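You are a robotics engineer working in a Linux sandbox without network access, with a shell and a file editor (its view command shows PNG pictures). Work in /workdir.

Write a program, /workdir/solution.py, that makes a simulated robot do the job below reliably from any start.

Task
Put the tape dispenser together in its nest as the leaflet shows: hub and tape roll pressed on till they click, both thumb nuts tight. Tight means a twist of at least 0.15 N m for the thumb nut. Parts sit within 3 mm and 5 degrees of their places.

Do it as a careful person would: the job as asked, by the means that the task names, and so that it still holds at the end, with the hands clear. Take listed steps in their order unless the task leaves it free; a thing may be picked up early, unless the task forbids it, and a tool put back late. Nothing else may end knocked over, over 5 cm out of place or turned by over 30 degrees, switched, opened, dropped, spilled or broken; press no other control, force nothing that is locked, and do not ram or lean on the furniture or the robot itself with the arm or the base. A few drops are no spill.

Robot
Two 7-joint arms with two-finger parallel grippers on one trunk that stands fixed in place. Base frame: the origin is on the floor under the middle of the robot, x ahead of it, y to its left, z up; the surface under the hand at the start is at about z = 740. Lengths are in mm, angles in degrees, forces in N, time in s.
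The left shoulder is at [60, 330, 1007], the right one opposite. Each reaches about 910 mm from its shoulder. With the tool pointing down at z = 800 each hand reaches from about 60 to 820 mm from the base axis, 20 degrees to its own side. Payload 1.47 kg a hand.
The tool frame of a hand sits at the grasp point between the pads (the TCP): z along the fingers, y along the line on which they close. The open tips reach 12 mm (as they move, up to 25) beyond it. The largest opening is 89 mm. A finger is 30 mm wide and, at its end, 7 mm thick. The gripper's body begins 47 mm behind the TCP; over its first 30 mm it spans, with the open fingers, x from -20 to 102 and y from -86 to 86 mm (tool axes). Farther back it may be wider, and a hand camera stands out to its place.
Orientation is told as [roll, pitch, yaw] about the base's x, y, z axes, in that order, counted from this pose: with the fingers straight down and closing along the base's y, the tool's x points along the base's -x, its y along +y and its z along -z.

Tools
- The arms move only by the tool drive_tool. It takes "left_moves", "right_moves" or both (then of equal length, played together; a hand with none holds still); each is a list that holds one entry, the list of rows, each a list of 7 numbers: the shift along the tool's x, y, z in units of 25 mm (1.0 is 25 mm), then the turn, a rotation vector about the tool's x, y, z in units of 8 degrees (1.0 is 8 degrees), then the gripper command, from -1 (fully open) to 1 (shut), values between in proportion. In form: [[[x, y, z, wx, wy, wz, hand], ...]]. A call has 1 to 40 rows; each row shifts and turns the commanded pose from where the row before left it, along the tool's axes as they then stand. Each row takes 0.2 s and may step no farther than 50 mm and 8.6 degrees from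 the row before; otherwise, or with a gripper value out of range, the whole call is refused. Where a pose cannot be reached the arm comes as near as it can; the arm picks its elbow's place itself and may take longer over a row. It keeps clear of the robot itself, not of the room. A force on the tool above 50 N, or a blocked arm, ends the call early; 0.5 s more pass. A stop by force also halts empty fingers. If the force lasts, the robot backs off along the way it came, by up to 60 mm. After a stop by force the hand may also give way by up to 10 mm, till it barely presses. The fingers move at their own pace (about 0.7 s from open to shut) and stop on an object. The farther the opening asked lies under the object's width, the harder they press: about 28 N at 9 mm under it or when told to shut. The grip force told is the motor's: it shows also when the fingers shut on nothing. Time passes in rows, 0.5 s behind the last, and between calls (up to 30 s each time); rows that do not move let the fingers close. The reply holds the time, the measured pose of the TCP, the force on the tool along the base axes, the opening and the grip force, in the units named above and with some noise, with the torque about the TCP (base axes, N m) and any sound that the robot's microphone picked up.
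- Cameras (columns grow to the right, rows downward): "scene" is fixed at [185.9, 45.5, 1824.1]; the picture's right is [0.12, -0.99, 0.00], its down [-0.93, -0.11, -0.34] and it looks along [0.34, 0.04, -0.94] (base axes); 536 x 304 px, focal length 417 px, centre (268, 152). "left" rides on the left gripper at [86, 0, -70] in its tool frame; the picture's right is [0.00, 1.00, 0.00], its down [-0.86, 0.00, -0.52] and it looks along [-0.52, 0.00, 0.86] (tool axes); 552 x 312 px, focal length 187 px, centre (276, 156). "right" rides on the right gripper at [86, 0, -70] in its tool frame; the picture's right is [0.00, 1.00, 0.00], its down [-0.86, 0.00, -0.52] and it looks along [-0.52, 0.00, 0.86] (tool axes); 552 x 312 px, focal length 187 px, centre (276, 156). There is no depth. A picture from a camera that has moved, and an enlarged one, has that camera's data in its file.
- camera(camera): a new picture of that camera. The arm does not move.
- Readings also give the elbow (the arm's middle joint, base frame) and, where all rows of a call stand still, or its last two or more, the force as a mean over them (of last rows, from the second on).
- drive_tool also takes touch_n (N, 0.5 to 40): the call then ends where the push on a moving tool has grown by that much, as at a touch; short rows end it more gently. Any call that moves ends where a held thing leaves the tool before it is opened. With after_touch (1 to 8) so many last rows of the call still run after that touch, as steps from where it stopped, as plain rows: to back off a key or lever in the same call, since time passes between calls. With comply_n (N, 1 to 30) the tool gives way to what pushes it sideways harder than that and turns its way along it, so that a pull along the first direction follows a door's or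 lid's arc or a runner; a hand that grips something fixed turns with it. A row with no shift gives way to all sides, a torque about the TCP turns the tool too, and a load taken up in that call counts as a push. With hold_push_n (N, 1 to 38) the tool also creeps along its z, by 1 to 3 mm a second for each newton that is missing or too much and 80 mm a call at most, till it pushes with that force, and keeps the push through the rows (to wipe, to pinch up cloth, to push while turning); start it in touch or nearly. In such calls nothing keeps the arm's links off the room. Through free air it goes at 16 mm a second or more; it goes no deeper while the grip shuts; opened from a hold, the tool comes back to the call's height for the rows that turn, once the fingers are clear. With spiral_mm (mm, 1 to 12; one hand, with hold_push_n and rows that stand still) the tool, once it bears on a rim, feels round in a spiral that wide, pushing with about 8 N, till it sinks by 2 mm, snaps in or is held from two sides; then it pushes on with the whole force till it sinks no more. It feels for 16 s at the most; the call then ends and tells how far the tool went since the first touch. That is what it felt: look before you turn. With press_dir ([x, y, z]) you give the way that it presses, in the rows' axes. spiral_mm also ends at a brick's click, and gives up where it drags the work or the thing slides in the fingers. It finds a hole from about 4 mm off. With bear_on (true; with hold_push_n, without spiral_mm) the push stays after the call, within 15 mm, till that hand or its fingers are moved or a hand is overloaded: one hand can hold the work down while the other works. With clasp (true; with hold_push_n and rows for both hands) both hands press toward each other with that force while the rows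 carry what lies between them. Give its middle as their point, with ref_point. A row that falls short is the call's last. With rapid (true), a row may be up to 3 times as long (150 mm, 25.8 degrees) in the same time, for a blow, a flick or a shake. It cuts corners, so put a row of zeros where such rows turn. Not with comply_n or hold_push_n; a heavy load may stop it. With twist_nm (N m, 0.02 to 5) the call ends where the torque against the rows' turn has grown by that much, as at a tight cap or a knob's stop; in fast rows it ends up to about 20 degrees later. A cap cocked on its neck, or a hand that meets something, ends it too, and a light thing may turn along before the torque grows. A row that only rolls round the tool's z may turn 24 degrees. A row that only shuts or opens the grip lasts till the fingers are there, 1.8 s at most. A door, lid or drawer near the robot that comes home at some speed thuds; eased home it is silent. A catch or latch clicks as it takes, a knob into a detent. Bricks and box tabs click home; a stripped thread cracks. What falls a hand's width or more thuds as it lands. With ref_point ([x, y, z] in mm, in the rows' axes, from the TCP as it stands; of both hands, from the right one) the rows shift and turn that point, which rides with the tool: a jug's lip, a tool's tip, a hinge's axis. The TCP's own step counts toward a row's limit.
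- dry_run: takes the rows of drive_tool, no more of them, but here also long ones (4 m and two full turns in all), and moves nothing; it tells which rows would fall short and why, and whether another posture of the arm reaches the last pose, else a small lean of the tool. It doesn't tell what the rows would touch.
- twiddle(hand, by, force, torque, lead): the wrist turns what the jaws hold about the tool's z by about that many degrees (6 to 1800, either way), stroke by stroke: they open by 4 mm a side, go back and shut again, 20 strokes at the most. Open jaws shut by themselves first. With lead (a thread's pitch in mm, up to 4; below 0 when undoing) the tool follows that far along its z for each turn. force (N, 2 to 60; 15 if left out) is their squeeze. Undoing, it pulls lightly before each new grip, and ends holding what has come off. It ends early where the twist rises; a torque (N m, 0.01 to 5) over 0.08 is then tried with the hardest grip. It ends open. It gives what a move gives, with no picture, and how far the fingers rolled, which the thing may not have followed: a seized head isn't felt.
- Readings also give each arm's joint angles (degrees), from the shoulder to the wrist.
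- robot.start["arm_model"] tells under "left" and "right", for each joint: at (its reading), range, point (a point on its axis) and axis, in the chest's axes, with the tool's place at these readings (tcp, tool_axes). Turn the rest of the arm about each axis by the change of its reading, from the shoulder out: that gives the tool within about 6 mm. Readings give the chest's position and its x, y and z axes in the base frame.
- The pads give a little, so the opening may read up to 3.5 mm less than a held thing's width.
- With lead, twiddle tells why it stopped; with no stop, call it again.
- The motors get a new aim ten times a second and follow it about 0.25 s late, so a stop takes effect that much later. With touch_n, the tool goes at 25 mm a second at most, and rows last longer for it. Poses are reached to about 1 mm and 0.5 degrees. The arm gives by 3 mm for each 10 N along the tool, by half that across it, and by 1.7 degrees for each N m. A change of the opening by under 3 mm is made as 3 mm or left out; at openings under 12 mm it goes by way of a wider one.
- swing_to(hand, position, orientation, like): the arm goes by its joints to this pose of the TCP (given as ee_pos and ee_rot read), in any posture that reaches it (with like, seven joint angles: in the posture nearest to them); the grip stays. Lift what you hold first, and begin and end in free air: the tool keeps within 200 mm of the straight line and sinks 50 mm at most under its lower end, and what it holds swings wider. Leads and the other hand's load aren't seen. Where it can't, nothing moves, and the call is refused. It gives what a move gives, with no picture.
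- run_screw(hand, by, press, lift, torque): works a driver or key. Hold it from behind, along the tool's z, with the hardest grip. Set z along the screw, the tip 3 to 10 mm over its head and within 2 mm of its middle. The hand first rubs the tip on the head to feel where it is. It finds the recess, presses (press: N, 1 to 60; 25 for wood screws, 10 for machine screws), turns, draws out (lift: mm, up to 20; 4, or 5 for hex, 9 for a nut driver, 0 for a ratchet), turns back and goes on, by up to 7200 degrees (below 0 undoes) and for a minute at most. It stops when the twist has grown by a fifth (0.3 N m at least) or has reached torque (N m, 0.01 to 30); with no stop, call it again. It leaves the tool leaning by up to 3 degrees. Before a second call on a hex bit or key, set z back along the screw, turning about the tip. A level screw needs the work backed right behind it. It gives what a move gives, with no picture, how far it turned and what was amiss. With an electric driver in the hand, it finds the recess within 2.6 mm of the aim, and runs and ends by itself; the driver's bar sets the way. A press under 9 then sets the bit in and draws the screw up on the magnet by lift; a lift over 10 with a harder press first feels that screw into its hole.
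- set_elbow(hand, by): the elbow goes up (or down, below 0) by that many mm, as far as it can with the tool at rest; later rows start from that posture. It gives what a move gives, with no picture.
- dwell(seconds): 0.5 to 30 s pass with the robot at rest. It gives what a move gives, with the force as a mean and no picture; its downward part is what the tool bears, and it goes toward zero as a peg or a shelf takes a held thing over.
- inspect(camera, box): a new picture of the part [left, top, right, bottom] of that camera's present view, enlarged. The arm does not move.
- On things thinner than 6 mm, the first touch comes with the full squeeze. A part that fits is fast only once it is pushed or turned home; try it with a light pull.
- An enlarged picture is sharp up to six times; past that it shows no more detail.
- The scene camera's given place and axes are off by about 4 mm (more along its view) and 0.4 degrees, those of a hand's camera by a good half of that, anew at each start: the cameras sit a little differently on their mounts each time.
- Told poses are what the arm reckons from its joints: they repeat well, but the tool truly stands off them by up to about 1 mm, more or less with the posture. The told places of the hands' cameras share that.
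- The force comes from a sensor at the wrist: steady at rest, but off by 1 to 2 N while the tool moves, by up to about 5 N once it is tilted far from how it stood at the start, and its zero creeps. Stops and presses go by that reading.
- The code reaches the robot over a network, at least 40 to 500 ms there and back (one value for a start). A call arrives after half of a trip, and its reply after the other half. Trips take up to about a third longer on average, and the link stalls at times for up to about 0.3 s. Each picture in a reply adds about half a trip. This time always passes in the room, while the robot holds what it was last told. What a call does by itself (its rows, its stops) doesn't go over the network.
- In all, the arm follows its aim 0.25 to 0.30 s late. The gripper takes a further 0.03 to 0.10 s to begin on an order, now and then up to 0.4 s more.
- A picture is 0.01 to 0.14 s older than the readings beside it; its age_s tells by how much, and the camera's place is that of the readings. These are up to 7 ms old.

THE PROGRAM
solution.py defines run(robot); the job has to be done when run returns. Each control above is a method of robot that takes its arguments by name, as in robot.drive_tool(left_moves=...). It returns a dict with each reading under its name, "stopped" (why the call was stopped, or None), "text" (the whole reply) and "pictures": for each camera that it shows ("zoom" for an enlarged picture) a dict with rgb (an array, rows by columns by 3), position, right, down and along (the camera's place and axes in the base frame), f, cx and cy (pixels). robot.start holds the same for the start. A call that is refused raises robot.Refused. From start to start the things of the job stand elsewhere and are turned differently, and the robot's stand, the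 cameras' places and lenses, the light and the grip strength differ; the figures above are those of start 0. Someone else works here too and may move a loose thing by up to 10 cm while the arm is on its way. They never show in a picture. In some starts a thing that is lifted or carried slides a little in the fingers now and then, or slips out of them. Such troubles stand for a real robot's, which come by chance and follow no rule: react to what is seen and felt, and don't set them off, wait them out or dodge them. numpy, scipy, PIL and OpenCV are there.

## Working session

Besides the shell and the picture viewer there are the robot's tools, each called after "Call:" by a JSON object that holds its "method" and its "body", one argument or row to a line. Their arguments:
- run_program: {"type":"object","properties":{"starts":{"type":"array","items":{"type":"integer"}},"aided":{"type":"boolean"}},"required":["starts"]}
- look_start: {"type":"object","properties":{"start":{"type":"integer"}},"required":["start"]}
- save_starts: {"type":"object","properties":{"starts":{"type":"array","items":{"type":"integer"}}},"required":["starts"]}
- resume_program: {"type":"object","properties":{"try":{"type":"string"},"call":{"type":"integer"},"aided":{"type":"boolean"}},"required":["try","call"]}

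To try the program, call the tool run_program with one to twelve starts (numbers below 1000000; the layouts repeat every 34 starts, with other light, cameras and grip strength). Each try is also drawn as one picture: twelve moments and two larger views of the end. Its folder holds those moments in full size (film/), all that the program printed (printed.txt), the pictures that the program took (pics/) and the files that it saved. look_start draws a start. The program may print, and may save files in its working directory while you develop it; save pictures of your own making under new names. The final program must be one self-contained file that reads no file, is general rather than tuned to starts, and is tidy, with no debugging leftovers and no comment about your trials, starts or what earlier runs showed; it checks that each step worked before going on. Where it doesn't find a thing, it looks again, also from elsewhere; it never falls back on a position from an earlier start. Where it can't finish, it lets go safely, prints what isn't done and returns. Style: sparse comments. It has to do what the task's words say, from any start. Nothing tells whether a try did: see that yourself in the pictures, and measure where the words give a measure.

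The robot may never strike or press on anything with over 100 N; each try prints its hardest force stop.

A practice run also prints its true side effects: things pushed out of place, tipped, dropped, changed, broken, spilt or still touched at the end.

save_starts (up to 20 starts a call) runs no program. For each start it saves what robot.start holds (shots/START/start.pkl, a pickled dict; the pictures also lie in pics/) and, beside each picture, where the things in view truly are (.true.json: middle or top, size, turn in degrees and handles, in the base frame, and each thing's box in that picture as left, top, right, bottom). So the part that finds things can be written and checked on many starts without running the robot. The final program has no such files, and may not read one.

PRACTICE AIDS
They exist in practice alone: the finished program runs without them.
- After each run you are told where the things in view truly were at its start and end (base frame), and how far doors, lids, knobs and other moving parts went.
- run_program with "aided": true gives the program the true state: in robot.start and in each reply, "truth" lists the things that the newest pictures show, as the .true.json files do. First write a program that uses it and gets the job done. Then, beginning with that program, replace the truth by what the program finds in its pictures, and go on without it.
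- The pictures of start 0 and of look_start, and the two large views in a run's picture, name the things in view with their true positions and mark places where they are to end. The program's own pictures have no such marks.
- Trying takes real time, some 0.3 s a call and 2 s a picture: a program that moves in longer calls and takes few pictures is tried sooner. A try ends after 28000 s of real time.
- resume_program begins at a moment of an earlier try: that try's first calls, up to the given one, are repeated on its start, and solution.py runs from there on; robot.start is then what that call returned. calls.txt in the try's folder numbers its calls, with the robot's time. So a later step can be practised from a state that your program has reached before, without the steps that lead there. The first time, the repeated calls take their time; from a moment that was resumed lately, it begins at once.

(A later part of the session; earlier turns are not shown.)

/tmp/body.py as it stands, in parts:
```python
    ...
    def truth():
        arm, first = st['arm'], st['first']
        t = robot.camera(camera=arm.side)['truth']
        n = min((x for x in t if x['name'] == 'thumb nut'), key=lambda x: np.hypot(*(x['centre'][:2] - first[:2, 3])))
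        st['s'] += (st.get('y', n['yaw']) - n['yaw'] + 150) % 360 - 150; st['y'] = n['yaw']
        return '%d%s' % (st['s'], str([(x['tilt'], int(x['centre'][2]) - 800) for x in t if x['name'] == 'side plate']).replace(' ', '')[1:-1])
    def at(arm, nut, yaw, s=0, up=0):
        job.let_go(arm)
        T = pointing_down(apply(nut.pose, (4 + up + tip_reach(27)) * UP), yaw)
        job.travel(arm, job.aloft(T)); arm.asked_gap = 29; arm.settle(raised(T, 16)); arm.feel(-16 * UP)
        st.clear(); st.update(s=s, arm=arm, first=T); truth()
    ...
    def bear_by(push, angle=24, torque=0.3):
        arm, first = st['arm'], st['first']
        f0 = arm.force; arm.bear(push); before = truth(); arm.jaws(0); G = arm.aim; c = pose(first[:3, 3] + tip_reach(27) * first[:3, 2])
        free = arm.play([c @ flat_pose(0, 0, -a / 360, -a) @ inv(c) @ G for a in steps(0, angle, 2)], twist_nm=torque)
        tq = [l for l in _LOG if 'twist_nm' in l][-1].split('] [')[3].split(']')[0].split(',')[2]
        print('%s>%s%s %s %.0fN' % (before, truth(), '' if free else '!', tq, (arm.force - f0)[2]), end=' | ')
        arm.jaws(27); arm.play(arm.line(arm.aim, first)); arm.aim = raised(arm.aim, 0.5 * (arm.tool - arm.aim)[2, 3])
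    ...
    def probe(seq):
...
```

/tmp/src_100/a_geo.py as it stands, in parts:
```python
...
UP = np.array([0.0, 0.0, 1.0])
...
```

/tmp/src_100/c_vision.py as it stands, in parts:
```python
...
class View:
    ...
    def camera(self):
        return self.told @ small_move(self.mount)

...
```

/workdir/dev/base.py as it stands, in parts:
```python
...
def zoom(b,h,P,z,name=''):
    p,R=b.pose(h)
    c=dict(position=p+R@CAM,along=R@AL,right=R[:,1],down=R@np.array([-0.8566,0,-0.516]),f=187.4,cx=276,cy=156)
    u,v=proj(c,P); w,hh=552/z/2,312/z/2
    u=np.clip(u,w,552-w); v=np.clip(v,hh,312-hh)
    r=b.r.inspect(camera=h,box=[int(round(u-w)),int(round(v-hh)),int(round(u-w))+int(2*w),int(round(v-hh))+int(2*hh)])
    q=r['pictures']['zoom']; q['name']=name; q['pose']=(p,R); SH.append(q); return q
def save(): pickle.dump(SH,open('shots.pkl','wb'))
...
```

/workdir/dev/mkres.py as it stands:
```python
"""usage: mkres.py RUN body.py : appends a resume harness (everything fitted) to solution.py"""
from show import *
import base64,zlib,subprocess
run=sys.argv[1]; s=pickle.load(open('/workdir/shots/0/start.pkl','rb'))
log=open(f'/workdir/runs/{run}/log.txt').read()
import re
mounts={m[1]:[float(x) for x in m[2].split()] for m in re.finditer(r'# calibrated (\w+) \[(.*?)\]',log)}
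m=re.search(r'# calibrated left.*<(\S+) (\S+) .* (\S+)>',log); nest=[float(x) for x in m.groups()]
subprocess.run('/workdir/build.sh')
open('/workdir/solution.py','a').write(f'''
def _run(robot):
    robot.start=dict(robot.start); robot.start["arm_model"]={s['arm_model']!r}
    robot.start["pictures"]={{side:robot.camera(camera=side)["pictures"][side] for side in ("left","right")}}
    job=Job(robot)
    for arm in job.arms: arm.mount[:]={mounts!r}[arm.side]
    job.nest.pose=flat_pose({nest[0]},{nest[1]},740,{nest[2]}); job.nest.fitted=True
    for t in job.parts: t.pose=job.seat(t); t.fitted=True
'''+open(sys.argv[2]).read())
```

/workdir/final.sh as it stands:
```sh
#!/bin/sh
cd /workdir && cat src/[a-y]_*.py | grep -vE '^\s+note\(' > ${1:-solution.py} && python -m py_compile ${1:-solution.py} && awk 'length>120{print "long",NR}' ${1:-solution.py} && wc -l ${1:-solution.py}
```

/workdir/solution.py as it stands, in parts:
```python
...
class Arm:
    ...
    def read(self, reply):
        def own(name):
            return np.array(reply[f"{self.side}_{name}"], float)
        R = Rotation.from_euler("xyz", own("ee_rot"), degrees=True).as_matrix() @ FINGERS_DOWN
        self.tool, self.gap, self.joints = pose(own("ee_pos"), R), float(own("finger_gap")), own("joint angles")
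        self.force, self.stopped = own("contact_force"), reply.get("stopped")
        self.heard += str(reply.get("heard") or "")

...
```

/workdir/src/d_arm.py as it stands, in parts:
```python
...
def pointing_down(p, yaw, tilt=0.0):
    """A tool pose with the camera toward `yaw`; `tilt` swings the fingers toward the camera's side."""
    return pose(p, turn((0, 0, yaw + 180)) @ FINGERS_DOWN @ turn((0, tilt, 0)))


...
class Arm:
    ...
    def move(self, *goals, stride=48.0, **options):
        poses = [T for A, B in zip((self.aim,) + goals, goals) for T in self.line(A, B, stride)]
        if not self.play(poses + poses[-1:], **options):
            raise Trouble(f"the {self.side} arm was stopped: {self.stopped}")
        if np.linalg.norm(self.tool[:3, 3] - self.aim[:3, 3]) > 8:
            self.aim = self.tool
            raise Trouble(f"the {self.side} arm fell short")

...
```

```bash
cd /workdir/runs; for d in 096 101; do awk '/for t in job.parts: t.pose=job.seat/{f=1;next} f' ${d}_start180/solution.py | tail -12 | cut -c1-220; echo; done; python3 -c "
import glob,numpy as np
from PIL import Image
fs=sorted(glob.glob('096_start180/pics/*zoom.png'))
m=Image.new('RGB',(1500,5*270))
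for k,f in enumerate(fs):
    i=Image.open(f).convert('RGB').crop((190,112,552,177)).rotate(180).resize((1500,270),Image.BICUBIC)
    m.paste(Image.fromarray((255*(np.array(i)/255)**0.55).astype('uint8')),(0,k*270))
m.save('../dev/a.png')"
```

```text
    first = R.tool
    st.update(s=2116, arm=R, first=first); truth()
    def snap():
        s = dict(st)
        R.move(raised(first, 30), pose((0, -120, 60)) @ first); R.jaws(OPEN)
        side_cam(R, (631, 58, 811), 75, 260); R.look(np.array([(628, 60, 814.)]))
        R.move(job.aloft(R.aim)); R.asked_gap = 29; R.move(pose((0, -120, 60)) @ first, raised(first, 30)); R.settle(raised(first, 16)); R.feel(-16 * UP)
    hold(L, 12); snap()
    for _ in range(3):
        for _ in range(2): turn_by(2, 16)
        snap()
    L.move(raised(L.aim, 12)); print(truth()); snap()

        first = pointing_down(first[:3, 3], -20); side = pose((25, -12, 0))
        L.move(pointing_down((520, 400, 1060), -20), pointing_down((700, 280, 1000), -40), side @ raised(first, 120), side @ raised(first, 35))
        L.asked_gap = 29; L.settle(raised(first, 16)); L.feel(-16 * UP)
        st.clear(); st.update(s=b, arm=L, first=first); print(truth())
        return f0
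    loose(A, 598, -257); loose(B, 748, -318)
    put(A)
    def snap(): L.look(np.array([(557, 93, 817.)]))
    run_down(R, A, 18, 0)
    side_cam(L, (557, 93, 812), 290, 260); snap()
    run_down(R, A, 18, 1980, 58); snap()
    turn_by(1, 45); turn_by(1, 45); snap(); turn_by(4, 10); snap(); turn_by(4, 8); snap(); turn_by(6, 6); turn_by(3, 6); snap()
```

View /workdir/dev/a.png

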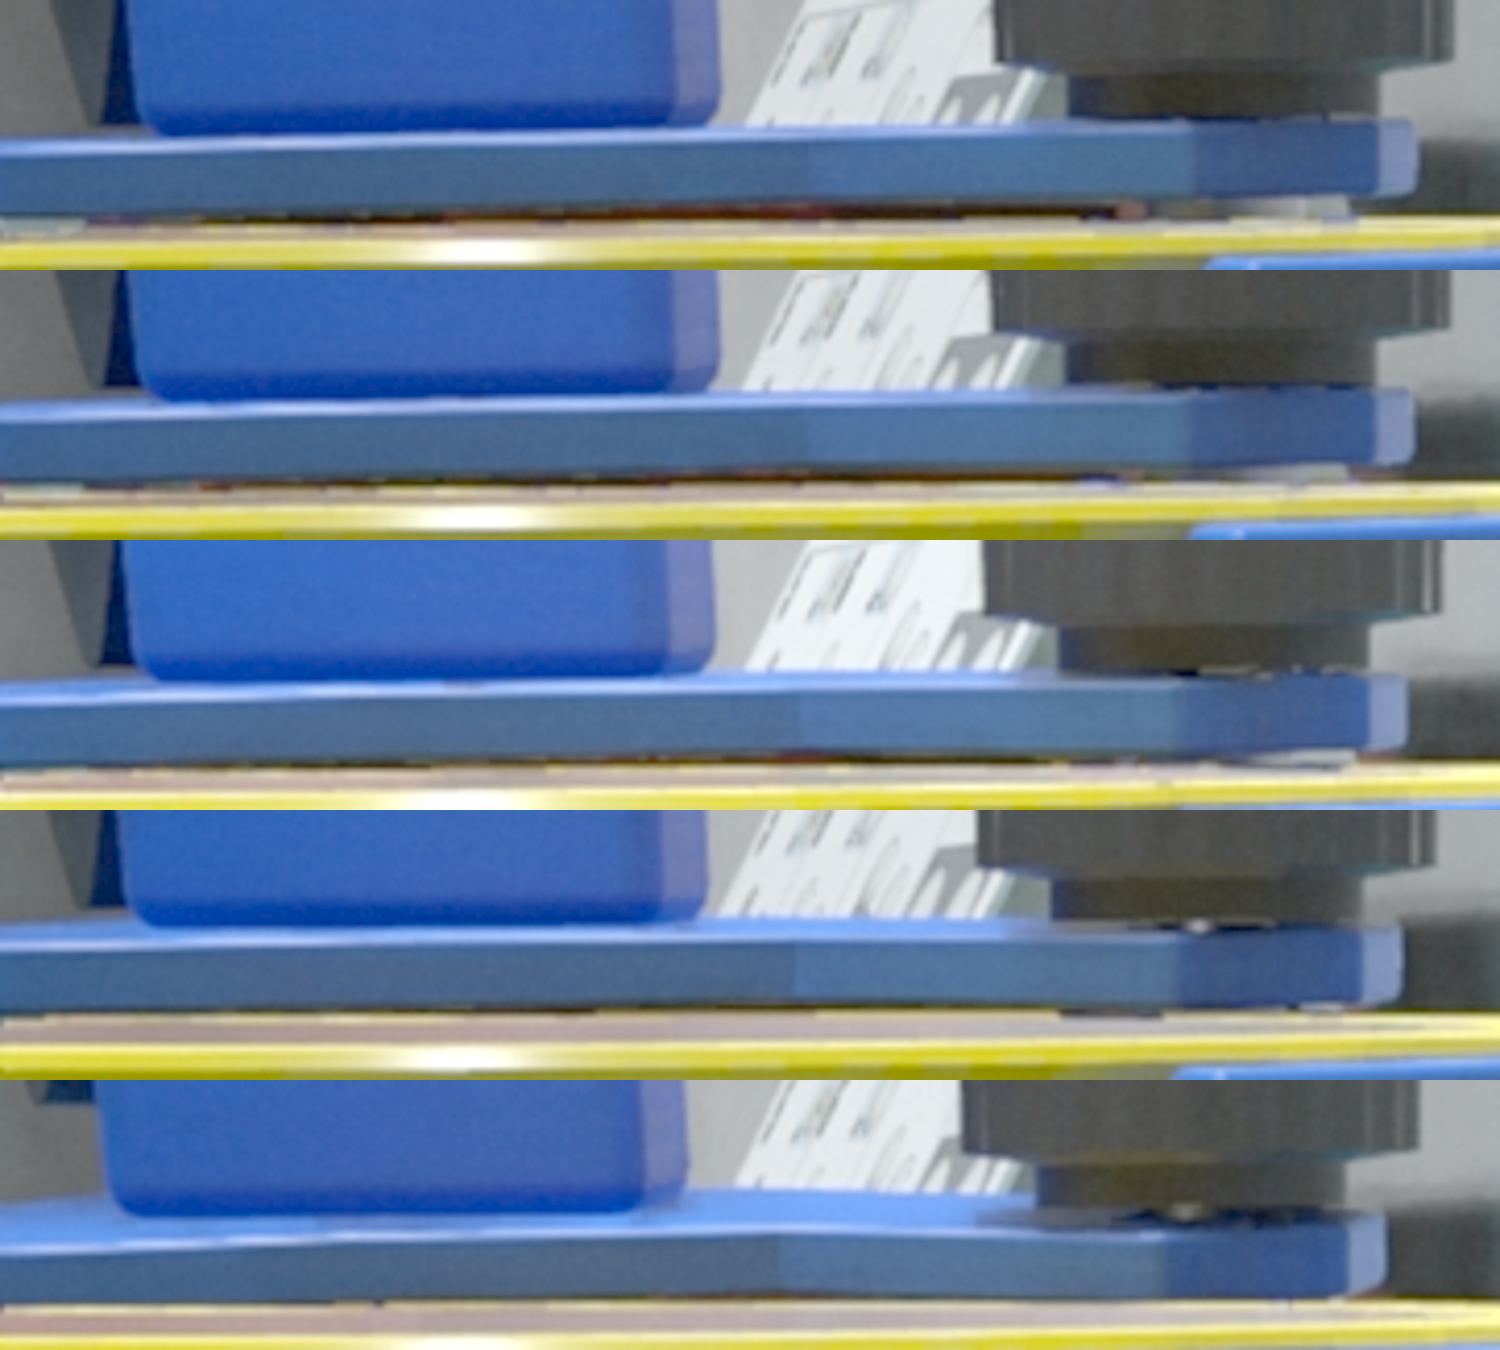

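```bash
cd /workdir; ./final.sh; ls runs | tail -3; cp -r src /tmp/src_112
```

```text
1599 solution.py
112_start187
112_start188
113_start180
```

```bash
cd /workdir/dev; grep 'truth thumb nut (63' ../runs/108_start180/log.txt | head -1; grep 'truth thumb nut (63' ../runs/102_start180/log.txt | head -1
cat head_y.py head_z.py head_w.py - > /tmp/body.py <<'EOF'
    R.asked_gap = 27
    first = pointing_down(R.tool[:3, 3] + 2.5 * UP, -8); R.move(first)
    y = next(x['yaw'] for x in robot.camera(camera='right')['truth'] if 'nut' in x['name'] and x['centre'][0] > 600)
    st.update(s=1900 + (-122 - y - 1900) % 360, arm=R, first=first); print(truth())
    for _ in range(3): bear_by(9, 24)
    print()
    for _ in range(7):
        bear_by(9, 28); probe((6, 6, -8, -4, -4))
    print([x['foot_top_z'] for x in robot.camera(camera='right')['truth'] if x['name'] in ('side plate', 'dispenser frame')])
    at(R, A, -45, 2171); probe((6, 6, 6, 6)); probe((-3, -3, -3, -3))
EOF
python mkres.py 042_start180 /tmp/body.py
```

```text
  truth thumb nut (631.0, 58.0, 819.0) tilt 0 yaw 21.0
  truth thumb nut (631.0, 58.0, 819.0) tilt 0 yaw 21.0
```

Call:
{"method": "resume_program", "body": {
  "try": "042_start180",
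  "call": 565,
  "aided": true
}}

```text
start 180: the program ran to its end; ended at 1137 s after 261 calls; force stops 0; side effects: none; picture: runs/114_start180/film.png
truly, at the start (base frame, mm): dispenser frame middle [416.0, 262.0, 776.0], turned -143.0 degrees; guide sleeve middle [556.0, 239.0, 765.0], turned 126.0 degrees; rubber roller middle [731.0, 214.0, 765.0], turned -168.0 degrees; palm cover middle [726.0, 89.0, 765.0], turned 161.0 degrees; side plate middle [364.0, -199.0, 746.0], turned 56.0 degrees; roll hub middle [495.0, -119.0, 759.0], turned 26.0 degrees; spare tape roll middle [584.0, -340.0, 764.0], turned 0.0 degrees; thumb nut middle [748.0, -318.0, 746.0], turned 178.0 degrees; thumb nut middle [598.0, -257.0, 746.0], turned -106.0 degrees
truly, at the end (base frame, mm): dispenser frame middle [604.0, 25.0, 793.0], turned -64.0 degrees; guide sleeve middle [548.0, 29.0, 785.0], turned 140.0 degrees; rubber roller middle [549.0, 56.0, 784.0], turned 128.0 degrees; palm cover middle [645.0, 16.0, 790.0], turned -67.0 degrees; side plate middle [585.0, 62.0, 818.0], turned -64.0 degrees; roll hub middle [613.0, 0.0, 783.0], turned 66.0 degrees; spare tape roll middle [612.0, 0.0, 790.0], turned 56.0 degrees; thumb nut middle [629.0, 58.0, 823.0], turned 119.0 degrees; thumb nut middle [547.0, 57.0, 819.0], turned -100.0 degrees; plate rest middle [710.0, -130.0, 747.0], turned -90.0 degrees; dispenser leaflet middle [906.0, 19.0, 873.0], turned -90.0 degrees
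2154(3,15)
2154(2,15)>2177(2,15) 0.06 7N | 2177(2,15)>2201(2,15) 0.06 7N | 2201(2,15)>2226(2,15) 0.07 8N | 
2225(2,15)>2253(2,15) 0.02 8N | 2245(7,20):-4/-5 2251(7,20):6/5 2244(7,21):-23/-21 2241(8,21):-24/-21 2237(8,21):-28/-23
2238(3,18)>2266(4,17) 0.18 5N | 2260(7,20):3/2 2266(7,20):11/9 2259(7,20):-20/-18 2254(7,21):-22/-19 2250(7,21):-18/-15
2248(3,18)>2267(4,17) 0.16 7N | 2263(4,18):4/4 2269(4,17):4/0 2261(5,18):6/5 2257(4,18):-4/-3 2253(4,18):-3/-1
2251(3,18)>2270(2,17) 0.13 6N | 2266(7,20):-19/-18 2270(6,20):1/-1 2263(7,20):-24/-21 2259(7,21):-22/-21 2255(7,21):-23/-20
2255(3,18)>2271(4,18) 0.09 7N | 2275(4,18):7/5 2281(4,18):0/1 2273(4,18):5/3 2269(4,18):-9/-6 2265(4,18):-13/-8
2266(3,18)>2293(4,17) 0.12 7N | 2289(4,18):-1/-3 2295(4,17):3/0 2287(4,18):-7/0 2283(4,18):-2/-1 2279(4,18):-4/-3
2278(3,18)>2297(2,17) 0.15 6N | 2289(6,20):6/5 2295(6,20):15/12 2287(6,20):-9/-7 2283(6,20):-11/-9 2279(6,20):-14/-8
[[751.0, 835.0], [808.0, 828.0]]
2171(4,18):1/0 2171(4,18):1/1 2171(4,18):0/0 2171(4,18):0/-1
2170(4,18):1/1 2170(4,18):2/2 2170(4,18):1/1 2170(4,18):0/0
```

```bash
cd /workdir && cat final.sh && diff -rq src /tmp/src_112; ./final.sh; wc -l solution.py; python -c "import ast;ast.parse(open('solution.py').read());print('ok')"; ls
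```

```text
#!/bin/sh
cd /workdir && cat src/[a-y]_*.py | grep -vE '^\s+note\(' > ${1:-solution.py} && python -m py_compile ${1:-solution.py} && awk 'length>120{print "long",NR}' ${1:-solution.py} && wc -l ${1:-solution.py}
1599 solution.py
1599 solution.py
ok
__pycache__
build.sh
dev
final.sh
pics
runs
shots
solution.py
src
start0
```

```bash
cd /workdir && sed -n 1,420p solution.py
```

```text
from collections import namedtuple
from functools import cached_property
from itertools import groupby, product

import cv2
import numpy as np
from scipy.optimize import least_squares
from scipy.spatial.transform import Rotation

UP = np.array([0.0, 0.0, 1.0])


# ---------------------------------------------------------------- geometry

def turn(vector):
    """Rotation matrix of a rotation vector in degrees."""
    return cv2.Rodrigues(np.radians(np.asarray(vector, float)))[0]


def turn_vector(R):
    return np.degrees(Rotation.from_matrix(R).as_rotvec())


def pose(p=(0, 0, 0), R=None):
    T = np.eye(4)
    T[:3, 3] = p
    if R is not None:
        T[:3, :3] = R
    return T


def flat_pose(x, y, z, yaw=0.0):
    return pose((x, y, z), turn((0, 0, yaw)))


def inv(T):
    return pose(-T[:3, :3].T @ T[:3, 3], T[:3, :3].T)


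def apply(T, P):
    return np.asarray(P, float) @ T[:3, :3].T + T[:3, 3]


def small_move(x):
    return pose(x[:3], turn(x[3:6]))


def raised(T, dz):
    return pose((0, 0, dz)) @ T


def same(A, B):
    return np.allclose(A[:3, 3], B[:3, 3], atol=2) and np.allclose(A[:3, :3], B[:3, :3], atol=0.01)


def unit(v):
    return v / np.maximum(np.linalg.norm(v, axis=-1, keepdims=True), 1e-9)


def heading(v):
    return np.degrees(np.arctan2(v[1], v[0]))


def lean(T):
    return np.degrees(np.arccos(np.clip(T[2, 2], -1, 1)))


def toppled(T):
    return lean(T) > 55


def upside_down(T):
    return lean(T) > 125


def angle_between(A, B):
    return np.degrees(np.arccos(np.clip(((A[:3, :3] * B[:3, :3]).sum() - 1) / 2, -1, 1)))


def distance_to(points, p):
    """The least distance, seen from above, from p to the points."""
    return np.linalg.norm(np.reshape(points, (-1, 3))[:, :2] - p[:2], axis=1).min(initial=np.inf)


def steps(first, last, step):
    return np.linspace(first, last, int(np.ceil(abs(last - first) / step)) + 1)


def arc(r, a0, a1, n, at=(0, 0)):
    a = np.radians(np.linspace(a0, a1, n))
    return np.c_[at[0] + r * np.cos(a), at[1] + r * np.sin(a)]


def circle(r, at=(0, 0), n=32):
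    return arc(r * (1 + 3.3 / n ** 2), 0, 360, n + 1, at)[:-1]


def box(x0, x1, y0, y1):
    return np.array([[x0, y0], [x1, y0], [x1, y1], [x0, y1]], float)


def grown(loop, by):
    d = unit(np.roll(loop, -1, 0) - loop)
    n = np.c_[d[:, 1], -d[:, 0]]
    m = np.roll(n, 1, 0)
    return loop + by * (n + m) / (1 + (n * m).sum(1))[:, None]


class Shape:
    """A union of upright prisms, each (bottom, top, outline, *holes), all loops counter-clockwise."""

    def __init__(self, *prisms):
        self.source = prisms
        self.prisms = []
        for z0, z1, outline, *holes in prisms:
            loops = [np.asarray(outline, float)] + [np.asarray(h, float)[::-1] for h in holes]
            a, b, before = (np.vstack([np.roll(loop, k, 0) for loop in loops]) for k in (0, -1, 1))
            self.prisms.append((z0, z1, a, b, before))
        self.corners = np.vstack([np.c_[p, np.full(len(p), z)] for z0, z1, a, b, _ in self.prisms
                                  for p, z in ((a, z0), (b, z0), (a, z1), (b, z1))])

    def __add__(self, other):
        return Shape(*self.source, *other.source)

    def hit(self, eye, P, reach):
        """Whether the rays from eye to P, followed to `reach` times their length, meet the shape."""
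        D = P - eye
        dz = np.where(np.abs(D[:, 2]) < 1e-9, 1e-9, D[:, 2])
        out = np.zeros(len(P), bool)
        for z0, z1, a, b, _ in self.prisms:
            ta, tb = (z0 - eye[2]) / dz, (z1 - eye[2]) / dz
            t0, t1 = np.maximum(np.minimum(ta, tb), 0), np.minimum(np.maximum(ta, tb), reach)
            k = np.flatnonzero((t1 > t0) & ~out)
            d = D[k, :2]
            across = np.c_[-d[:, 1], d[:, 0]]
            A, B = a - eye[:2], b - eye[:2]
            sa, sb = across @ A.T, across @ B.T
            i, j = np.nonzero((sa > 0) != (sb > 0))
            w = (sa[i, j] / (sa[i, j] - sb[i, j]))[:, None]
            t = ((A[j] * (1 - w) + B[j] * w) * d[i]).sum(1) / (d[i] ** 2).sum(1)
            early = np.bincount(i, t <= t0[k][i], len(k))
            within = np.bincount(i, (t > t0[k][i]) & (t < t1[k][i]), len(k))
            out[k] = (early % 2 == 1) | (within > 0)
        return out

    def outline(self, eye, step):
        """Points of the outline as seen from eye, with the outward direction and the tangent at each."""
        first, second, base = [], [], 0
        for z0, z1, a, b, before in self.prisms:
            n = len(a)
            to_eye = eye[:2] - a
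            front, front_before = (to_eye[:, 0] * d[:, 1] > to_eye[:, 1] * d[:, 0] for d in (b - a, a - before))
            for keep, i, j in ((front != (eye[2] < z0), 0, 1), (front != (eye[2] > z1), 2, 3),
                               (front != front_before, 0, 2)):
                k = base + np.flatnonzero(keep)
                first.append(k + i * n)
                second.append(k + j * n)
            base += 4 * n
        i, j = np.concatenate(first), np.concatenate(second)
        length = np.linalg.norm(self.corners[j] - self.corners[i], axis=1)
        ends = np.cumsum(length)
        s = np.arange(step / 2, ends[-1], step)
        k = np.searchsorted(ends, s)
        i, j, t = i[k], j[k], (1 - (ends[k] - s) / length[k])[:, None]
        along = self.corners[j] - self.corners[i]
        P = self.corners[i] + t * along
        N = unit(np.cross(along, P - eye))
        N[self.hit(eye, P + 0.05 * N, 9)] *= -1
        keep = ~(self.hit(eye, P + 0.05 * N, 9) | self.hit(eye, P + 0.8 * N, 9))
        return P[keep], N[keep], unit(along[keep])

    def paint(self, canvas, pixels):
        """Fill the shape's picture, given the pixel of each of its corners."""
        pixels = np.round(pixels * 16).astype(np.int32)
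        for _, _, *loops in self.source:
            ends = np.cumsum([len(loop) for loop in loops])
            own, pixels = pixels[:4 * ends[-1]].reshape(4, -1, 2), pixels[4 * ends[-1]:]
            cv2.fillPoly(canvas, np.split(own[2], ends[:-1]), 1, shift=4)
            for side in own[[0, 1, 3, 2]].transpose(1, 0, 2).copy():
                cv2.fillConvexPoly(canvas, side, 1, shift=4)

    @cached_property
    def points(self):
        """Points spread over the walls and tops."""
        out = []
        for z0, z1, a, b, _ in self.prisms:
            rim = np.vstack([np.linspace(p, q, int(np.hypot(*(q - p)) / 3) + 1, False) for p, q in zip(a, b)])
            out += [np.c_[rim, np.full(len(rim), z)] for z in np.linspace(z1, z0, int((z1 - z0) / 10) + 2)]
            (x0, y0), (x1, y1) = a.min(0), a.max(0)
            grid = np.mgrid[x0:x1:5, y0:y1:5, z1:z1 + 0.5].reshape(3, -1).T
            out.append(grid[self.hit(UP * 1e4, grid - 0.01 * UP, 1)])
        return np.vstack(out)


# ---------------------------------------------------------------- the dispenser

TABLE_Z = 740.0
STUD_A, STUD_B, PIN, STOP_PIN = (-78, -33), (-43, 41), (-54, -45), (-26, 55)
STUD_TOP = 73
FRAME_OUTLINE = np.vstack([[(15.9, 43.2), (-26.25, 58.6), (-48.2, 49.9), (-77.4, 25.2), (-98.2, -5.5), (-88.5, -37.0),
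                            (-84.75, -42.6), (-55.1, -52.1), (8.1, -45.2)], arc(46.1, -66, 58, 11)])
FRAME_WALL = [(-95.5, -8.2), (-85.3, 4.5), (-75.5, 22.75), (-56.3, 38.7),
              (-59.0, 41.0), (-77.3, 24.7), (-87.2, 7.1), (-98.4, -6.0)]
PLATE_OUTLINE = np.array([(-31.7, -9.8), (-19.9, -19.7), (-20.8, -40.9), (-16.0, -45.7), (-8.2, -45.7),
                          (3.8, -35.8), (9.7, -20.0), (10.8, -3.5), (16.0, 17.6), (31.9, 33.5),
                          (30.9, 43.3), (24.3, 47.2), (16.4, 44.3), (-10.9, 21.0), (-21.1, 2.8)])
PLATE_HOLES = ((-12.0, -36.7), (23.0, 37.3))
COVER_AXIS, COVER_EYE = (0, -38), (-43, 3)
FRAME_IN_NEST = flat_pose(25.07, -4.91, 12)


def tube(z0, z1, outer, inner, at=(0, 0)):
    return z0, z1, circle(outer, at), circle(inner, at)


def face(z, *loops):
    return Shape((z - 0.1, z, *loops))


LIGHT, DARK, PLAIN = 1, -1, 0
UPRIGHT, ON_SIDE, ON_BACK, ON_HEAD = np.eye(3), turn((0, 90, 0)), turn((-90, 0, 0)), turn((0, 180, 0))
ARCHED, ON_END = (turn((90, 0, 0)) @ turn((0, 0, angle)) for angle in (7.7, 100))


class Kind:
    """A kind of thing. `body` is its bulk and `patch` what shows in its colour. `marks` are the outlines that
    fix its pose, each with what lies inside it: a colour, or LIGHT, DARK or PLAIN for a bare edge. It looks the
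    same every `turns` degrees (0 if round), and `falls` are the ways it lies after a fall."""

    def __init__(self, name, colour, body, marks=None, patch=None, turns=0, falls=()):
        self.name, self.colour, self.body, self.turns = name, colour, body, turns
        self.rests = [UPRIGHT, *falls]
        self.patch = patch or body
        self.marks = marks or [(self.patch, colour)]
        low, high = body.corners.min(0), body.corners.max(0)
        self.middle, self.height = (low + high) / 2, high[2]
        self.radius = np.linalg.norm(body.corners - self.middle, axis=1).max()
        self.flip = pose(self.height * UP, turn((0, 180, 0)))

    def lying(self, rest, at, yaw):
        """Its pose on the table, turned by `rest` and then by `yaw`, with its middle over `at`."""
        R = turn(yaw * UP) @ rest
        return pose((*(at - R @ self.middle)[:2], TABLE_Z - (self.body.corners @ R[2]).min()), R)

    def sunk(self, T):
        """How far it would reach below the table's top at pose T."""
        return TABLE_Z - apply(T, self.body.corners)[:, 2].min()

    def rest_at(self, T):
        return max(self.rests, key=lambda rest: rest[2] @ T[2, :3]) if toppled(T) else UPRIGHT

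    def marks_at(self, T):
        return self.marks[:1] if toppled(T) else self.marks


BOARD = box(-99.9, 99.9, -79.9, 79.9)
RIM = [grown(FRAME_OUTLINE, by) + FRAME_IN_NEST[:2, 3] for by in (11.1, 0.7)]
NEST = Kind("nest", "wood", Shape((0, 12, BOARD), (12, 17, *RIM)), turns=360,
            marks=[(face(12, BOARD), "wood")], patch=face(12, BOARD, RIM[0]) + face(12, RIM[1]))
REST = Kind("plate rest", "wood", turns=180,
            body=Shape((0, 4, box(-30, 30, -45, 45)), (4, 14, box(-30, 30, -26, -18)), (4, 14, box(-30, 30, 18, 26))))

FRAME_PLASTIC = Shape((5, 57, FRAME_WALL), (5, 41, circle(5, n=12)), (5, 20, circle(2.5, STOP_PIN, 8)))
FRAME_STEEL = Shape((5, 55, circle(2.5, PIN, 12)),
                    *[(5, z, circle(r, at, 12)) for at in (STUD_A, STUD_B) for z, r in ((57, 4), (STUD_TOP, 3))])
FRAME = Kind("frame", "orange", Shape((0, 5, FRAME_OUTLINE)) + FRAME_PLASTIC + FRAME_STEEL, turns=360,
             patch=Shape((0, 5, FRAME_OUTLINE)) + FRAME_PLASTIC)
NESTED_FRAME_MARKS = [(face(5, FRAME_OUTLINE) + FRAME_PLASTIC, LIGHT)]

HUB_STEPS = ((0, 2, 42.1), (2, 32, 37.3), (32, 35, 36.5), (35, 38, 35.7))
HUB = Kind("hub", "orange", Shape(*[tube(*step, 34) for step in HUB_STEPS], (0, 38, circle(10))),
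           marks=[(Shape(*[(z0, z1, circle(r)) for z0, z1, r in HUB_STEPS]), "orange"), (face(38, circle(33.95)), DARK),
                  (face(37.8, circle(9.85)), LIGHT), (face(36.9, circle(5.15)), DARK)])
TAPE = Kind("tape roll", "yellow", Shape(tube(0, 48, 49.4, 38)), patch=face(48, circle(49.2), circle(40.7)),
            marks=[(face(48, circle(49.2)), PLAIN), (face(48, circle(40.7)), PLAIN)],
            falls=[turn((0, 15, 0)), turn((0, 32, 0))])
SLEEVE = Kind("guide sleeve", "grey", Shape((0, 50, circle(6.5))), patch=face(50, circle(7)), falls=[ON_SIDE],
              marks=[(Shape((0.5, 49.5, circle(6.45))), PLAIN), (face(50, circle(6.15)), LIGHT),
                     (face(50, circle(3.93)), DARK)])
ROLLER = Kind("rubber roller", "grey", Shape((0, 50, circle(14))), falls=[ON_SIDE],
              marks=[(Shape((0.4, 49.7, circle(13.95))), PLAIN), (face(48.8, circle(4.32)), DARK)])
COVER_WALL = np.vstack([arc(56, 23.5, 130.7, 20, COVER_AXIS), arc(53.2, 130.7, 23.5, 20, COVER_AXIS)])
COVER = Kind("palm cover", "blue", Shape((0, 50, COVER_WALL), (0, 50, circle(7.35, COVER_EYE))), turns=360,
             falls=[ON_BACK, ARCHED])
RIB_MIDDLE, RIB_HEADING = (-3.0, 0.5), 64.7
RIB = apply(flat_pose(*RIB_MIDDLE, 0, RIB_HEADING), np.c_[box(-15, 15, -6, 6), np.zeros(4)])[:, :2]
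PLATE = Kind("side plate", "blue", Shape((0, 4, PLATE_OUTLINE), (4, 13, RIB)), turns=360,
             marks=[(Shape((0.4, 3.8, PLATE_OUTLINE), (3.8, 12, RIB)), "blue"),
                    (Shape(*[(3.7, 3.8, circle(3.6, hole)) for hole in PLATE_HOLES]), PLAIN)])
NUT = Kind("thumb nut", "grey", Shape((0, 12, circle(11.5))), falls=[ON_SIDE],
           marks=[(Shape((2.2, 11.4, circle(11.4))), PLAIN), (face(12, circle(3.2)), DARK)])
NUT_COLLAR = [(face(12, circle(8)), PLAIN)]  # shows only on a nut that lies upside down
PLATE_AT = np.subtract(STUD_A, PLATE_HOLES[0])
ASSEMBLED_MARKS = [(Shape((57.4, 60.8, PLATE_OUTLINE + PLATE_AT), (60.8, 69, RIB + PLATE_AT)), "blue"),
                   (face(55.7, circle(49.2)), PLAIN), (face(55.7, circle(40.7)), PLAIN)]
LEAFLET_WIDTH = 420
LEAFLET = np.array([(0.48 * z - 2, y, z) for z in steps(0, 270, 8)
                    for y in steps(-LEAFLET_WIDTH / 2 - 5, LEAFLET_WIDTH / 2 + 5, 8)])
KINDS = (NEST, REST, FRAME, HUB, TAPE, SLEEVE, ROLLER, COVER, PLATE, NUT)


# ---------------------------------------------------------------- vision

# Each colour's range of hue, and its least chroma as a share of the brightness plus a margin.
COLOURS = {"orange": (-10, 20, 0.13, 5), "wood": (20, 44, 0.12, 5), "yellow": (44, 68, 0.06, 12),
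           "table": (175, 199, 0.15, 5), "blue": (201, 260, 0.25, 12)}


def white_point(picture):
    """The camera's colour cast, from the pale things in its picture."""
    pixels = cv2.blur(np.asarray(picture["rgb"], np.float32), (3, 3)).reshape(-1, 3)
    low, high = pixels.min(1), pixels.max(1)
    pale = pixels[(low > 0.72 * high) & (low > 60) & (high < 245)]
    return np.median(pale / pale.mean(1, keepdims=True), 0) if len(pale) > 500 else np.ones(3)


def colour_masks(rgb):
    """Sorts the pixels by hue, which glare leaves alone."""
    r, g, b = cv2.split(rgb)
    across, along = 0.866 * (g - b), r - (g + b) / 2
    hue = (np.degrees(np.arctan2(across, along)) + 30) % 360 - 30
    chroma, value = np.hypot(across, along), rgb.max(2)
    masks = {name: (hue >= first) & (hue < last) & (chroma > share * value + least)
             for name, (first, last, share, least) in COLOURS.items()}
    masks["grey"] = ~np.any(list(masks.values()), 0)
    return {name: mask.astype(np.float32) for name, mask in masks.items()}


def sample(image, pixels, how=cv2.INTER_LINEAR):
    pixels = pixels.astype(np.float32)
    return cv2.remap(image, pixels[..., 0], pixels[..., 1], how)


class View:
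    """A picture with its camera. `white` corrects its colours and `mount` the told camera pose; `covers` are the
    (pose, shape) in the way."""

    def __init__(self, picture, white, mount, covers):
        self.rgb = cv2.GaussianBlur(np.float32(picture["rgb"] / white), (0, 0), 0.7)
        self.masks = colour_masks(self.rgb)
        self.size = np.array(self.rgb.shape[1::-1])
        self.f, self.centre = picture["f"], np.array([picture["cx"], picture["cy"]]) - 0.5
        self.told, self.mount, self.covers = camera_pose(picture), mount, list(covers)

    @property
    def camera(self):
        return self.told @ small_move(self.mount)

    def project(self, P):
        Q = apply(inv(self.camera), P)
        return Q[..., :2] / np.maximum(Q[..., 2:], 1) * self.f + self.centre

    def on_level(self, pixels, z):
        camera = self.camera
        flat = (np.asarray(pixels, float) - self.centre) / self.f
        rays = flat @ camera[:3, :2].T + camera[:3, 2]
        return camera[:3, 3] + rays * (z - camera[2, 3]) / np.minimum(rays[..., 2:], -0.05)

    def shows(self, P, margin=3):
        pixels = self.project(P)
        seen = ((pixels > margin) & (pixels < self.size - 1 - margin)).all(1)
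        for T, shape in self.covers:
            seen &= ~shape.hit(apply(inv(T), self.camera[:3, 3]), apply(inv(T), P), 1)
        return seen

    @cached_property
    def grain_lines(self):
        """At each pixel the doubled angle of the edge there as a vector, short where it is faint."""
        gx, gy = (cv2.Sobel(self.rgb, -1, *order) for order in ((1, 0), (0, 1)))
        xx, yy, xy = (cv2.GaussianBlur(g.sum(2), (0, 0), 1) for g in (gx * gx, gy * gy, gx * gy))
        return np.dstack([xx - yy, 2 * xy]) / (xx + yy + 4 * np.median(xx + yy) + 1)[..., None]

    def trace(self, T, shape):
        """The shape's outline where it is in view: points, outward directions, their pixels and pixels per mm."""
        step = np.clip(np.ptp(shape.corners, axis=0).max() / 30, 0.5, 3)
        P, N, along = shape.outline(apply(inv(T), self.camera[:3, 3]), step)
        P, N, along = apply(T, P), N @ T[:3, :3].T, along @ T[:3, :3].T
        seen = self.shows(P)
        P, N, along = P[seen], N[seen], along[seen]
        pixels = self.project(P)
        outward, tangent = (self.project(P + 0.1 * N) - pixels) * 10, unit(self.project(P + 0.1 * along) - pixels)
        return P, N, pixels, outward - tangent * (outward * tangent).sum(1)[:, None]

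    def edges(self, T, shape, inside, reach):
        """Looks for the shape's outline up to `reach` mm from where pose T puts it. Gives, for each outline point
        in view, the point, its outward direction, how far outward the edge is (nan if none) and a pixel's size."""
        P, N, pixels, outward = self.trace(T, shape)
        grain = 1 / np.linalg.norm(outward, axis=1)
        if not len(P):
            return P, N, grain, grain
        coloured = inside in self.masks
        half = int(np.clip((reach if coloured else min(reach, 1.2)) / np.median(grain), 2, 60)) + 2
        s = np.arange(-half, half + 0.1, 0.5)
        lines = np.clip(pixels[:, None] + s[:, None] * unit(outward)[:, None], 0, self.size - 1)
        rgb = sample(self.rgb, lines, cv2.INTER_CUBIC)
        change = rgb[:, :-2] - rgb[:, 2:]
        if not coloured:
            drop = change @ (0.7, 0.3, 0) * inside if inside else 0.7 * np.linalg.norm(change, axis=2)
        elif reach > 1:
            member = sample(self.masks[inside], lines)
            drop = 5 * (member[:, :-2] - member[:, 2:])
        else:
            member = sample(self.masks[inside], lines)
            contrast = np.array([[1.0, 0, 0]]) if inside == "wood" else unit(rgb[:, 0] - rgb[:, -1])
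            drop = (change * contrast[:, None]).sum(2)
            drop *= (member[:, :len(s) // 2].max(1) > 0.5)[:, None] & (member[:, -1:] < 0.5)
        peaks = (drop[:, 1:-1] >= np.maximum(drop[:, :-2], drop[:, 2:])) & (drop[:, 1:-1] > 1.5)
        merit = peaks * np.sqrt(np.abs(drop[:, 1:-1])) * (1 - 0.6 * np.abs(s[2:-2]) / half)
        k = merit.argmax(1) + 1
        a, b, c = (drop[np.arange(len(k)), k + j] for j in (-1, 0, 1))
        shift = 0.25 * (a - c) / np.minimum(a - 2 * b + c, -1e-6)
        return P, N, np.where(peaks.any(1), (s[k + 1] + shift) * grain, np.nan), grain


def camera_pose(picture):
    u, _, v = np.linalg.svd(np.array([picture["right"], picture["down"], picture["along"]], float).T)
    return pose(picture["position"], u @ v)


def edge_rows(view, T, marks, reach):
```

```bash
cd /workdir && wc -l src/*; cat src/d_arm.py
```

```text
  192 src/a_geo.py
  107 src/b_parts.py
  318 src/c_vision.py
  218 src/d_arm.py
  792 src/e_job.py
   49 src/z_dev.py
 1676 total


# ---------------------------------------------------------------- arms

OPEN = 89.0
FINGERS_DOWN = np.diag([-1.0, 1.0, -1.0])


class Trouble(Exception):
    """A step did not go as it should, and may be tried again."""


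class Lost(Exception):
    """The job can't go on."""


def tip_reach(gap):
    """How far the fingertips stand beyond the TCP; they swing on 55 mm links."""
    return np.sqrt(55 ** 2 - (35.5 - (OPEN - gap) / 2) ** 2) - 30


def hand_boxes(gap):
    """The hand as boxes (x0, x1, y0, y1, z0, z1) in the tool frame, the fingers first."""
    tip, y = tip_reach(gap), gap / 2
    finger = [(-15, 15, y, y + 7.5, tip - 20, tip), (-15, 15, y, y + 12, tip - 45, tip - 20),
              (-19, 19, y, y + 32, -70, tip - 45)]
    mirrored = [(x0, x1, -y1, -y0, z0, z1) for x0, x1, y0, y1, z0, z1 in finger]
    knuckle = 53 + 0.4 * gap
    return np.array(finger + mirrored + [(-25, 25, -52, 52, -80, -47), (-12, 12, -knuckle, knuckle, -72, tip - 54),
                                         (30, 104, -17, 17, -125, -65), (-53, 45, -56, 56, -300, -77)], float)


def clearance(T, gap, points):
    """The least distance from the hand at pose T to any of the points."""
    P = apply(inv(T), points)
    boxes = hand_boxes(gap)
    outside = np.maximum(np.maximum(boxes[:, None, ::2] - P, P - boxes[:, None, 1::2]), 0)
    return np.sqrt((outside ** 2).sum(2).min(initial=1e6)) if lowest(T, gap) > TABLE_Z + 0.5 else 0.0


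def lowest(T, gap):
    """The height of the hand's lowest point."""
    boxes = hand_boxes(gap)
    return T[2, 3] + np.minimum(boxes[:, ::2] * T[2, :3], boxes[:, 1::2] * T[2, :3]).sum(1).min()


def pointing_down(p, yaw, tilt=0.0):
    """A tool pose with the camera toward `yaw`; `tilt` swings the fingers toward the camera's side."""
    return pose(p, turn((0, 0, yaw + 180)) @ FINGERS_DOWN @ turn((0, tilt, 0)))


def tilt_of(T):
    return 180 - lean(T)


def straightened(T):
    """The nearest tool pose with the fingers straight down."""
    return pose(T[:3, 3], turn(unit(np.cross(UP, T[:3, 2])) * tilt_of(T)) @ T[:3, :3])


class Arm:
    def __init__(self, robot, side):
        self.robot, self.side, self.sign = robot, side, 1 if side == "left" else -1
        self.model = {key: np.array(robot.start["arm_model"][side][key], float)
                      for key in ("at", "point", "axis", "tcp", "tool_axes")}
        self.chest = pose(robot.start["chest position"], np.array(robot.start["chest axes"], float).T)
        self.shoulder = apply(self.chest, self.model["point"][0])
        self.heard, self.load, self.held, self.balked = "", None, None, []
        self.read(robot.start)
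        self.aim, self.asked_gap = self.tool, OPEN
        picture = robot.start["pictures"][side]
        self.eye = inv(self.tool) @ camera_pose(picture)
        self.f, self.picture_size = picture["f"], np.array(picture["rgb"].shape[1::-1])
        self.white, self.mount = white_point(picture), np.zeros(6)
        self.home = pointing_down((380, 450 * self.sign, TABLE_Z + 300), 0)

    def read(self, reply):
        def own(name):
            return np.array(reply[f"{self.side}_{name}"], float)
        R = Rotation.from_euler("xyz", own("ee_rot"), degrees=True).as_matrix() @ FINGERS_DOWN
        self.tool, self.gap, self.joints = pose(own("ee_pos"), R), float(own("finger_gap")), own("joint angles")
        self.force, self.stopped = own("contact_force"), reply.get("stopped")
        self.heard += str(reply.get("heard") or "")

    def outward(self, T):
        away = T[:3, 3] - self.shoulder
        return unit(away - T[:3, 2] * (away @ T[:3, 2]))

    def roll(self, T):
        """The last joint's angle at pose T, counter-clockwise from above."""
        return heading(self.outward(T) @ T[:3, :3])

    def reaches(self, T):
        """Whether the arm takes pose T with its elbow and wrist well bent, clear of the other arm."""
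        wrist = T[:3, 3] - 247 * T[:3, 2] - 76 * self.outward(T) - self.shoulder
        span, out = np.linalg.norm(wrist), np.hypot(*wrist[:2])
        if span > 640 or out < 150 or abs(self.roll(T)) > 150 or T[1, 3] * self.sign < -200:
            return False
        slope = np.arctan2(wrist[2], out) - np.arccos((351 ** 2 + span ** 2 - 298 ** 2) / (702 * span)) - 0.22
        pointing = np.arctan2(T[2, 2], T[:2, 2] @ wrist[:2] / out)
        return np.degrees(slope - pointing) > 8

    def posture(self, T):
        """Joint angles for pose T with the elbow straight up."""
        def miss(x):
            tool = pose(self.model["tcp"], self.model["tool_axes"].T)
            changes = np.insert(x, 2, 0) - self.model["at"]
            for point, axis, change in reversed(list(zip(self.model["point"], self.model["axis"], changes))):
                tool = pose(point, turn(axis * change)) @ pose(-point) @ tool
            off = inv(T) @ self.chest @ tool
            return np.r_[off[:3, 3], 5 * turn_vector(off[:3, :3])]
        way = self.model["axis"][0][2]
        guess = [way * heading(T[:3, 3] - self.shoulder), 20, 100, 0, 60, -way * self.roll(T)]
        return np.insert(least_squares(miss, guess).x, 2, 0)

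    def swing(self, T):
        angles = Rotation.from_matrix(T[:3, :3] @ FINGERS_DOWN).as_euler("xyz", degrees=True)
        self.read(self.robot.swing_to(hand=self.side, position=T[:3, 3].tolist(), orientation=angles.tolist(),
                                      like=self.posture(T).tolist()))
        self.aim = self.tool if self.stopped else T

    def play(self, poses, **options):
        """Drives through the poses, one a row. Tells whether they all ran."""
        for first in range(0, len(poses), 40):
            rows = []
            for T in poses[first:first + 40]:
                step, self.aim = inv(self.aim) @ T, T
                rows.append(np.r_[step[:3, 3] / 25, turn_vector(step[:3, :3]) / 8, 1 - 2 * self.asked_gap / OPEN])
            self.read(self.robot.drive_tool(**{f"{self.side}_moves": [np.array(rows).tolist()]}, **options))
            if self.stopped:
                self.aim = self.tool
                return False
        return True

    def line(self, A, B, stride=48.0):
        """Poses from A to B that start and end gently and turn the way the wrist can."""
        yaw = self.roll(B) - self.roll(A) + heading(B[:3, 3] - self.shoulder) - heading(A[:3, 3] - self.shoulder)
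        yaw += turn_vector(turn(-yaw * UP) @ B[:3, :3] @ A[:3, :3].T)[2]
        rest, shift = turn_vector(turn(-yaw * UP) @ B[:3, :3] @ A[:3, :3].T), B[:3, 3] - A[:3, 3]
        length = max(np.linalg.norm(shift) / stride, np.linalg.norm(yaw * UP + rest) / 8.4)
        paces = [0.25]
        while sum(paces) < length:
            paces.insert(len(paces) // 2, 0.55 if len(paces) < 3 else 1.0)
        return [pose(A[:3, 3] + t * shift, turn(t * yaw * UP) @ turn(t * rest) @ A[:3, :3])
                for t in np.cumsum(paces) / sum(paces)]

    def move(self, *goals, stride=48.0, **options):
        poses = [T for A, B in zip((self.aim,) + goals, goals) for T in self.line(A, B, stride)]
        if not self.play(poses + poses[-1:], **options):
            raise Trouble(f"the {self.side} arm was stopped: {self.stopped}")
        if np.linalg.norm(self.tool[:3, 3] - self.aim[:3, 3]) > 8:
            self.aim = self.tool
            raise Trouble(f"the {self.side} arm fell short")

    def lower(self, T):
        """Goes down among the things, slowly enough to stop at a touch."""
        self.move(T, touch_n=10)

    def settle(self, T):
        """Comes down to T in steps, each of which takes out what the one before missed by."""
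        offset = np.zeros(3)
        for go, rise in ((self.lower, 9), (self.move, 6), (self.move, 3), (self.move, 0)):
            go(pose(offset + rise * UP) @ T)
            miss = (T[:3, 3] - self.tool[:3, 3]) * (1, 1, 0)
            offset += 0.7 * miss
        note("settled", miss, offset)

    def feel(self, shift, force=4.0, stride=4.0):
        """Shifts the tool till it touches something. Tells whether it got all the way."""
        return self.play(self.line(self.aim, pose(shift) @ self.aim, stride), touch_n=force)

    def spiral(self):
        """Presses down lightly and feels round till the load sinks in."""
        self.play([self.aim] * 10, hold_push_n=8, spiral_mm=4, press_dir=(-self.tool[2, :3]).tolist())
        self.aim = self.tool

    def withdraw(self, shift):
        """Backs out of a contact; the command may have run ahead of the tool there."""
        goal = pose(shift) @ self.tool
        for _ in range(3):
            self.play(self.line(self.aim, goal, 12) + [goal] * 2)
            if np.linalg.norm(self.tool[:3, 3] - goal[:3, 3]) < 1.5:
                break
            self.aim = self.tool

    def press(self, done):
        """Presses down ever harder till `done`, steering against the way the arm bends under the load."""
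        start, outward = self.aim, self.outward(self.tool)
        for force in (8, 14, 20, 25, 30, 34, 38, 40, 42):
            more = force - self.force[2]
            shift = 0.2 * self.force * (1, 1, 0) - more * (0.27 * outward + 0.7 * UP * (force > 38))
            T = pose(self.aim[:3, 3] + shift, turn(0.06 * more * np.cross(UP, outward)) @ self.aim[:3, :3])
            push = {"hold_push_n": force, "bear_on": True} if force <= 38 else {}
            if not self.play(self.line(self.aim, T, 1.2) + [T] * 2, **push) or done():
                break
        self.play(self.line(self.aim, raised(start, 0.85 * max(self.force[2], 0)), 6))
        self.aim = start

    def jaws(self, gap):
        self.asked_gap = float(np.clip(gap, 0, OPEN))
        self.play([self.aim])

    def look(self, at=None, covers=()):
        """A view from the hand's camera, enlarged on the points `at` if given."""
        if at is None:
            reply, name = self.robot.camera(camera=self.side), self.side
        else:
            Q, size = apply(inv(self.tool @ self.eye @ small_move(self.mount)), at), self.picture_size
            pixels = np.clip(Q[:, :2] / np.maximum(Q[:, 2:], 1) * self.f + size / 2, 0, size)
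            half = size / 2 * np.clip(((np.ptp(pixels, axis=0) + 20) / size).max(), 1 / 6, 1)
            middle = np.clip((pixels.min(0) + pixels.max(0)) / 2, half, size - half)
            window = np.round(np.r_[middle - half, middle + half]).astype(int).tolist()
            reply, name = self.robot.inspect(camera=self.side, box=window), "zoom"
        picture = reply["pictures"][name]
        self.tool = camera_pose(picture) @ inv(self.eye)
        fingers = Shape(*[(z0, z1 + 1, box(x0 - 1, x1 + 1, y0 - 0.5, y1 + 2))
                          for x0, x1, y0, y1, z0, z1 in hand_boxes(self.gap)[:7]])
        return View(picture, self.white, self.mount, [(self.tool, fingers), *covers])
```

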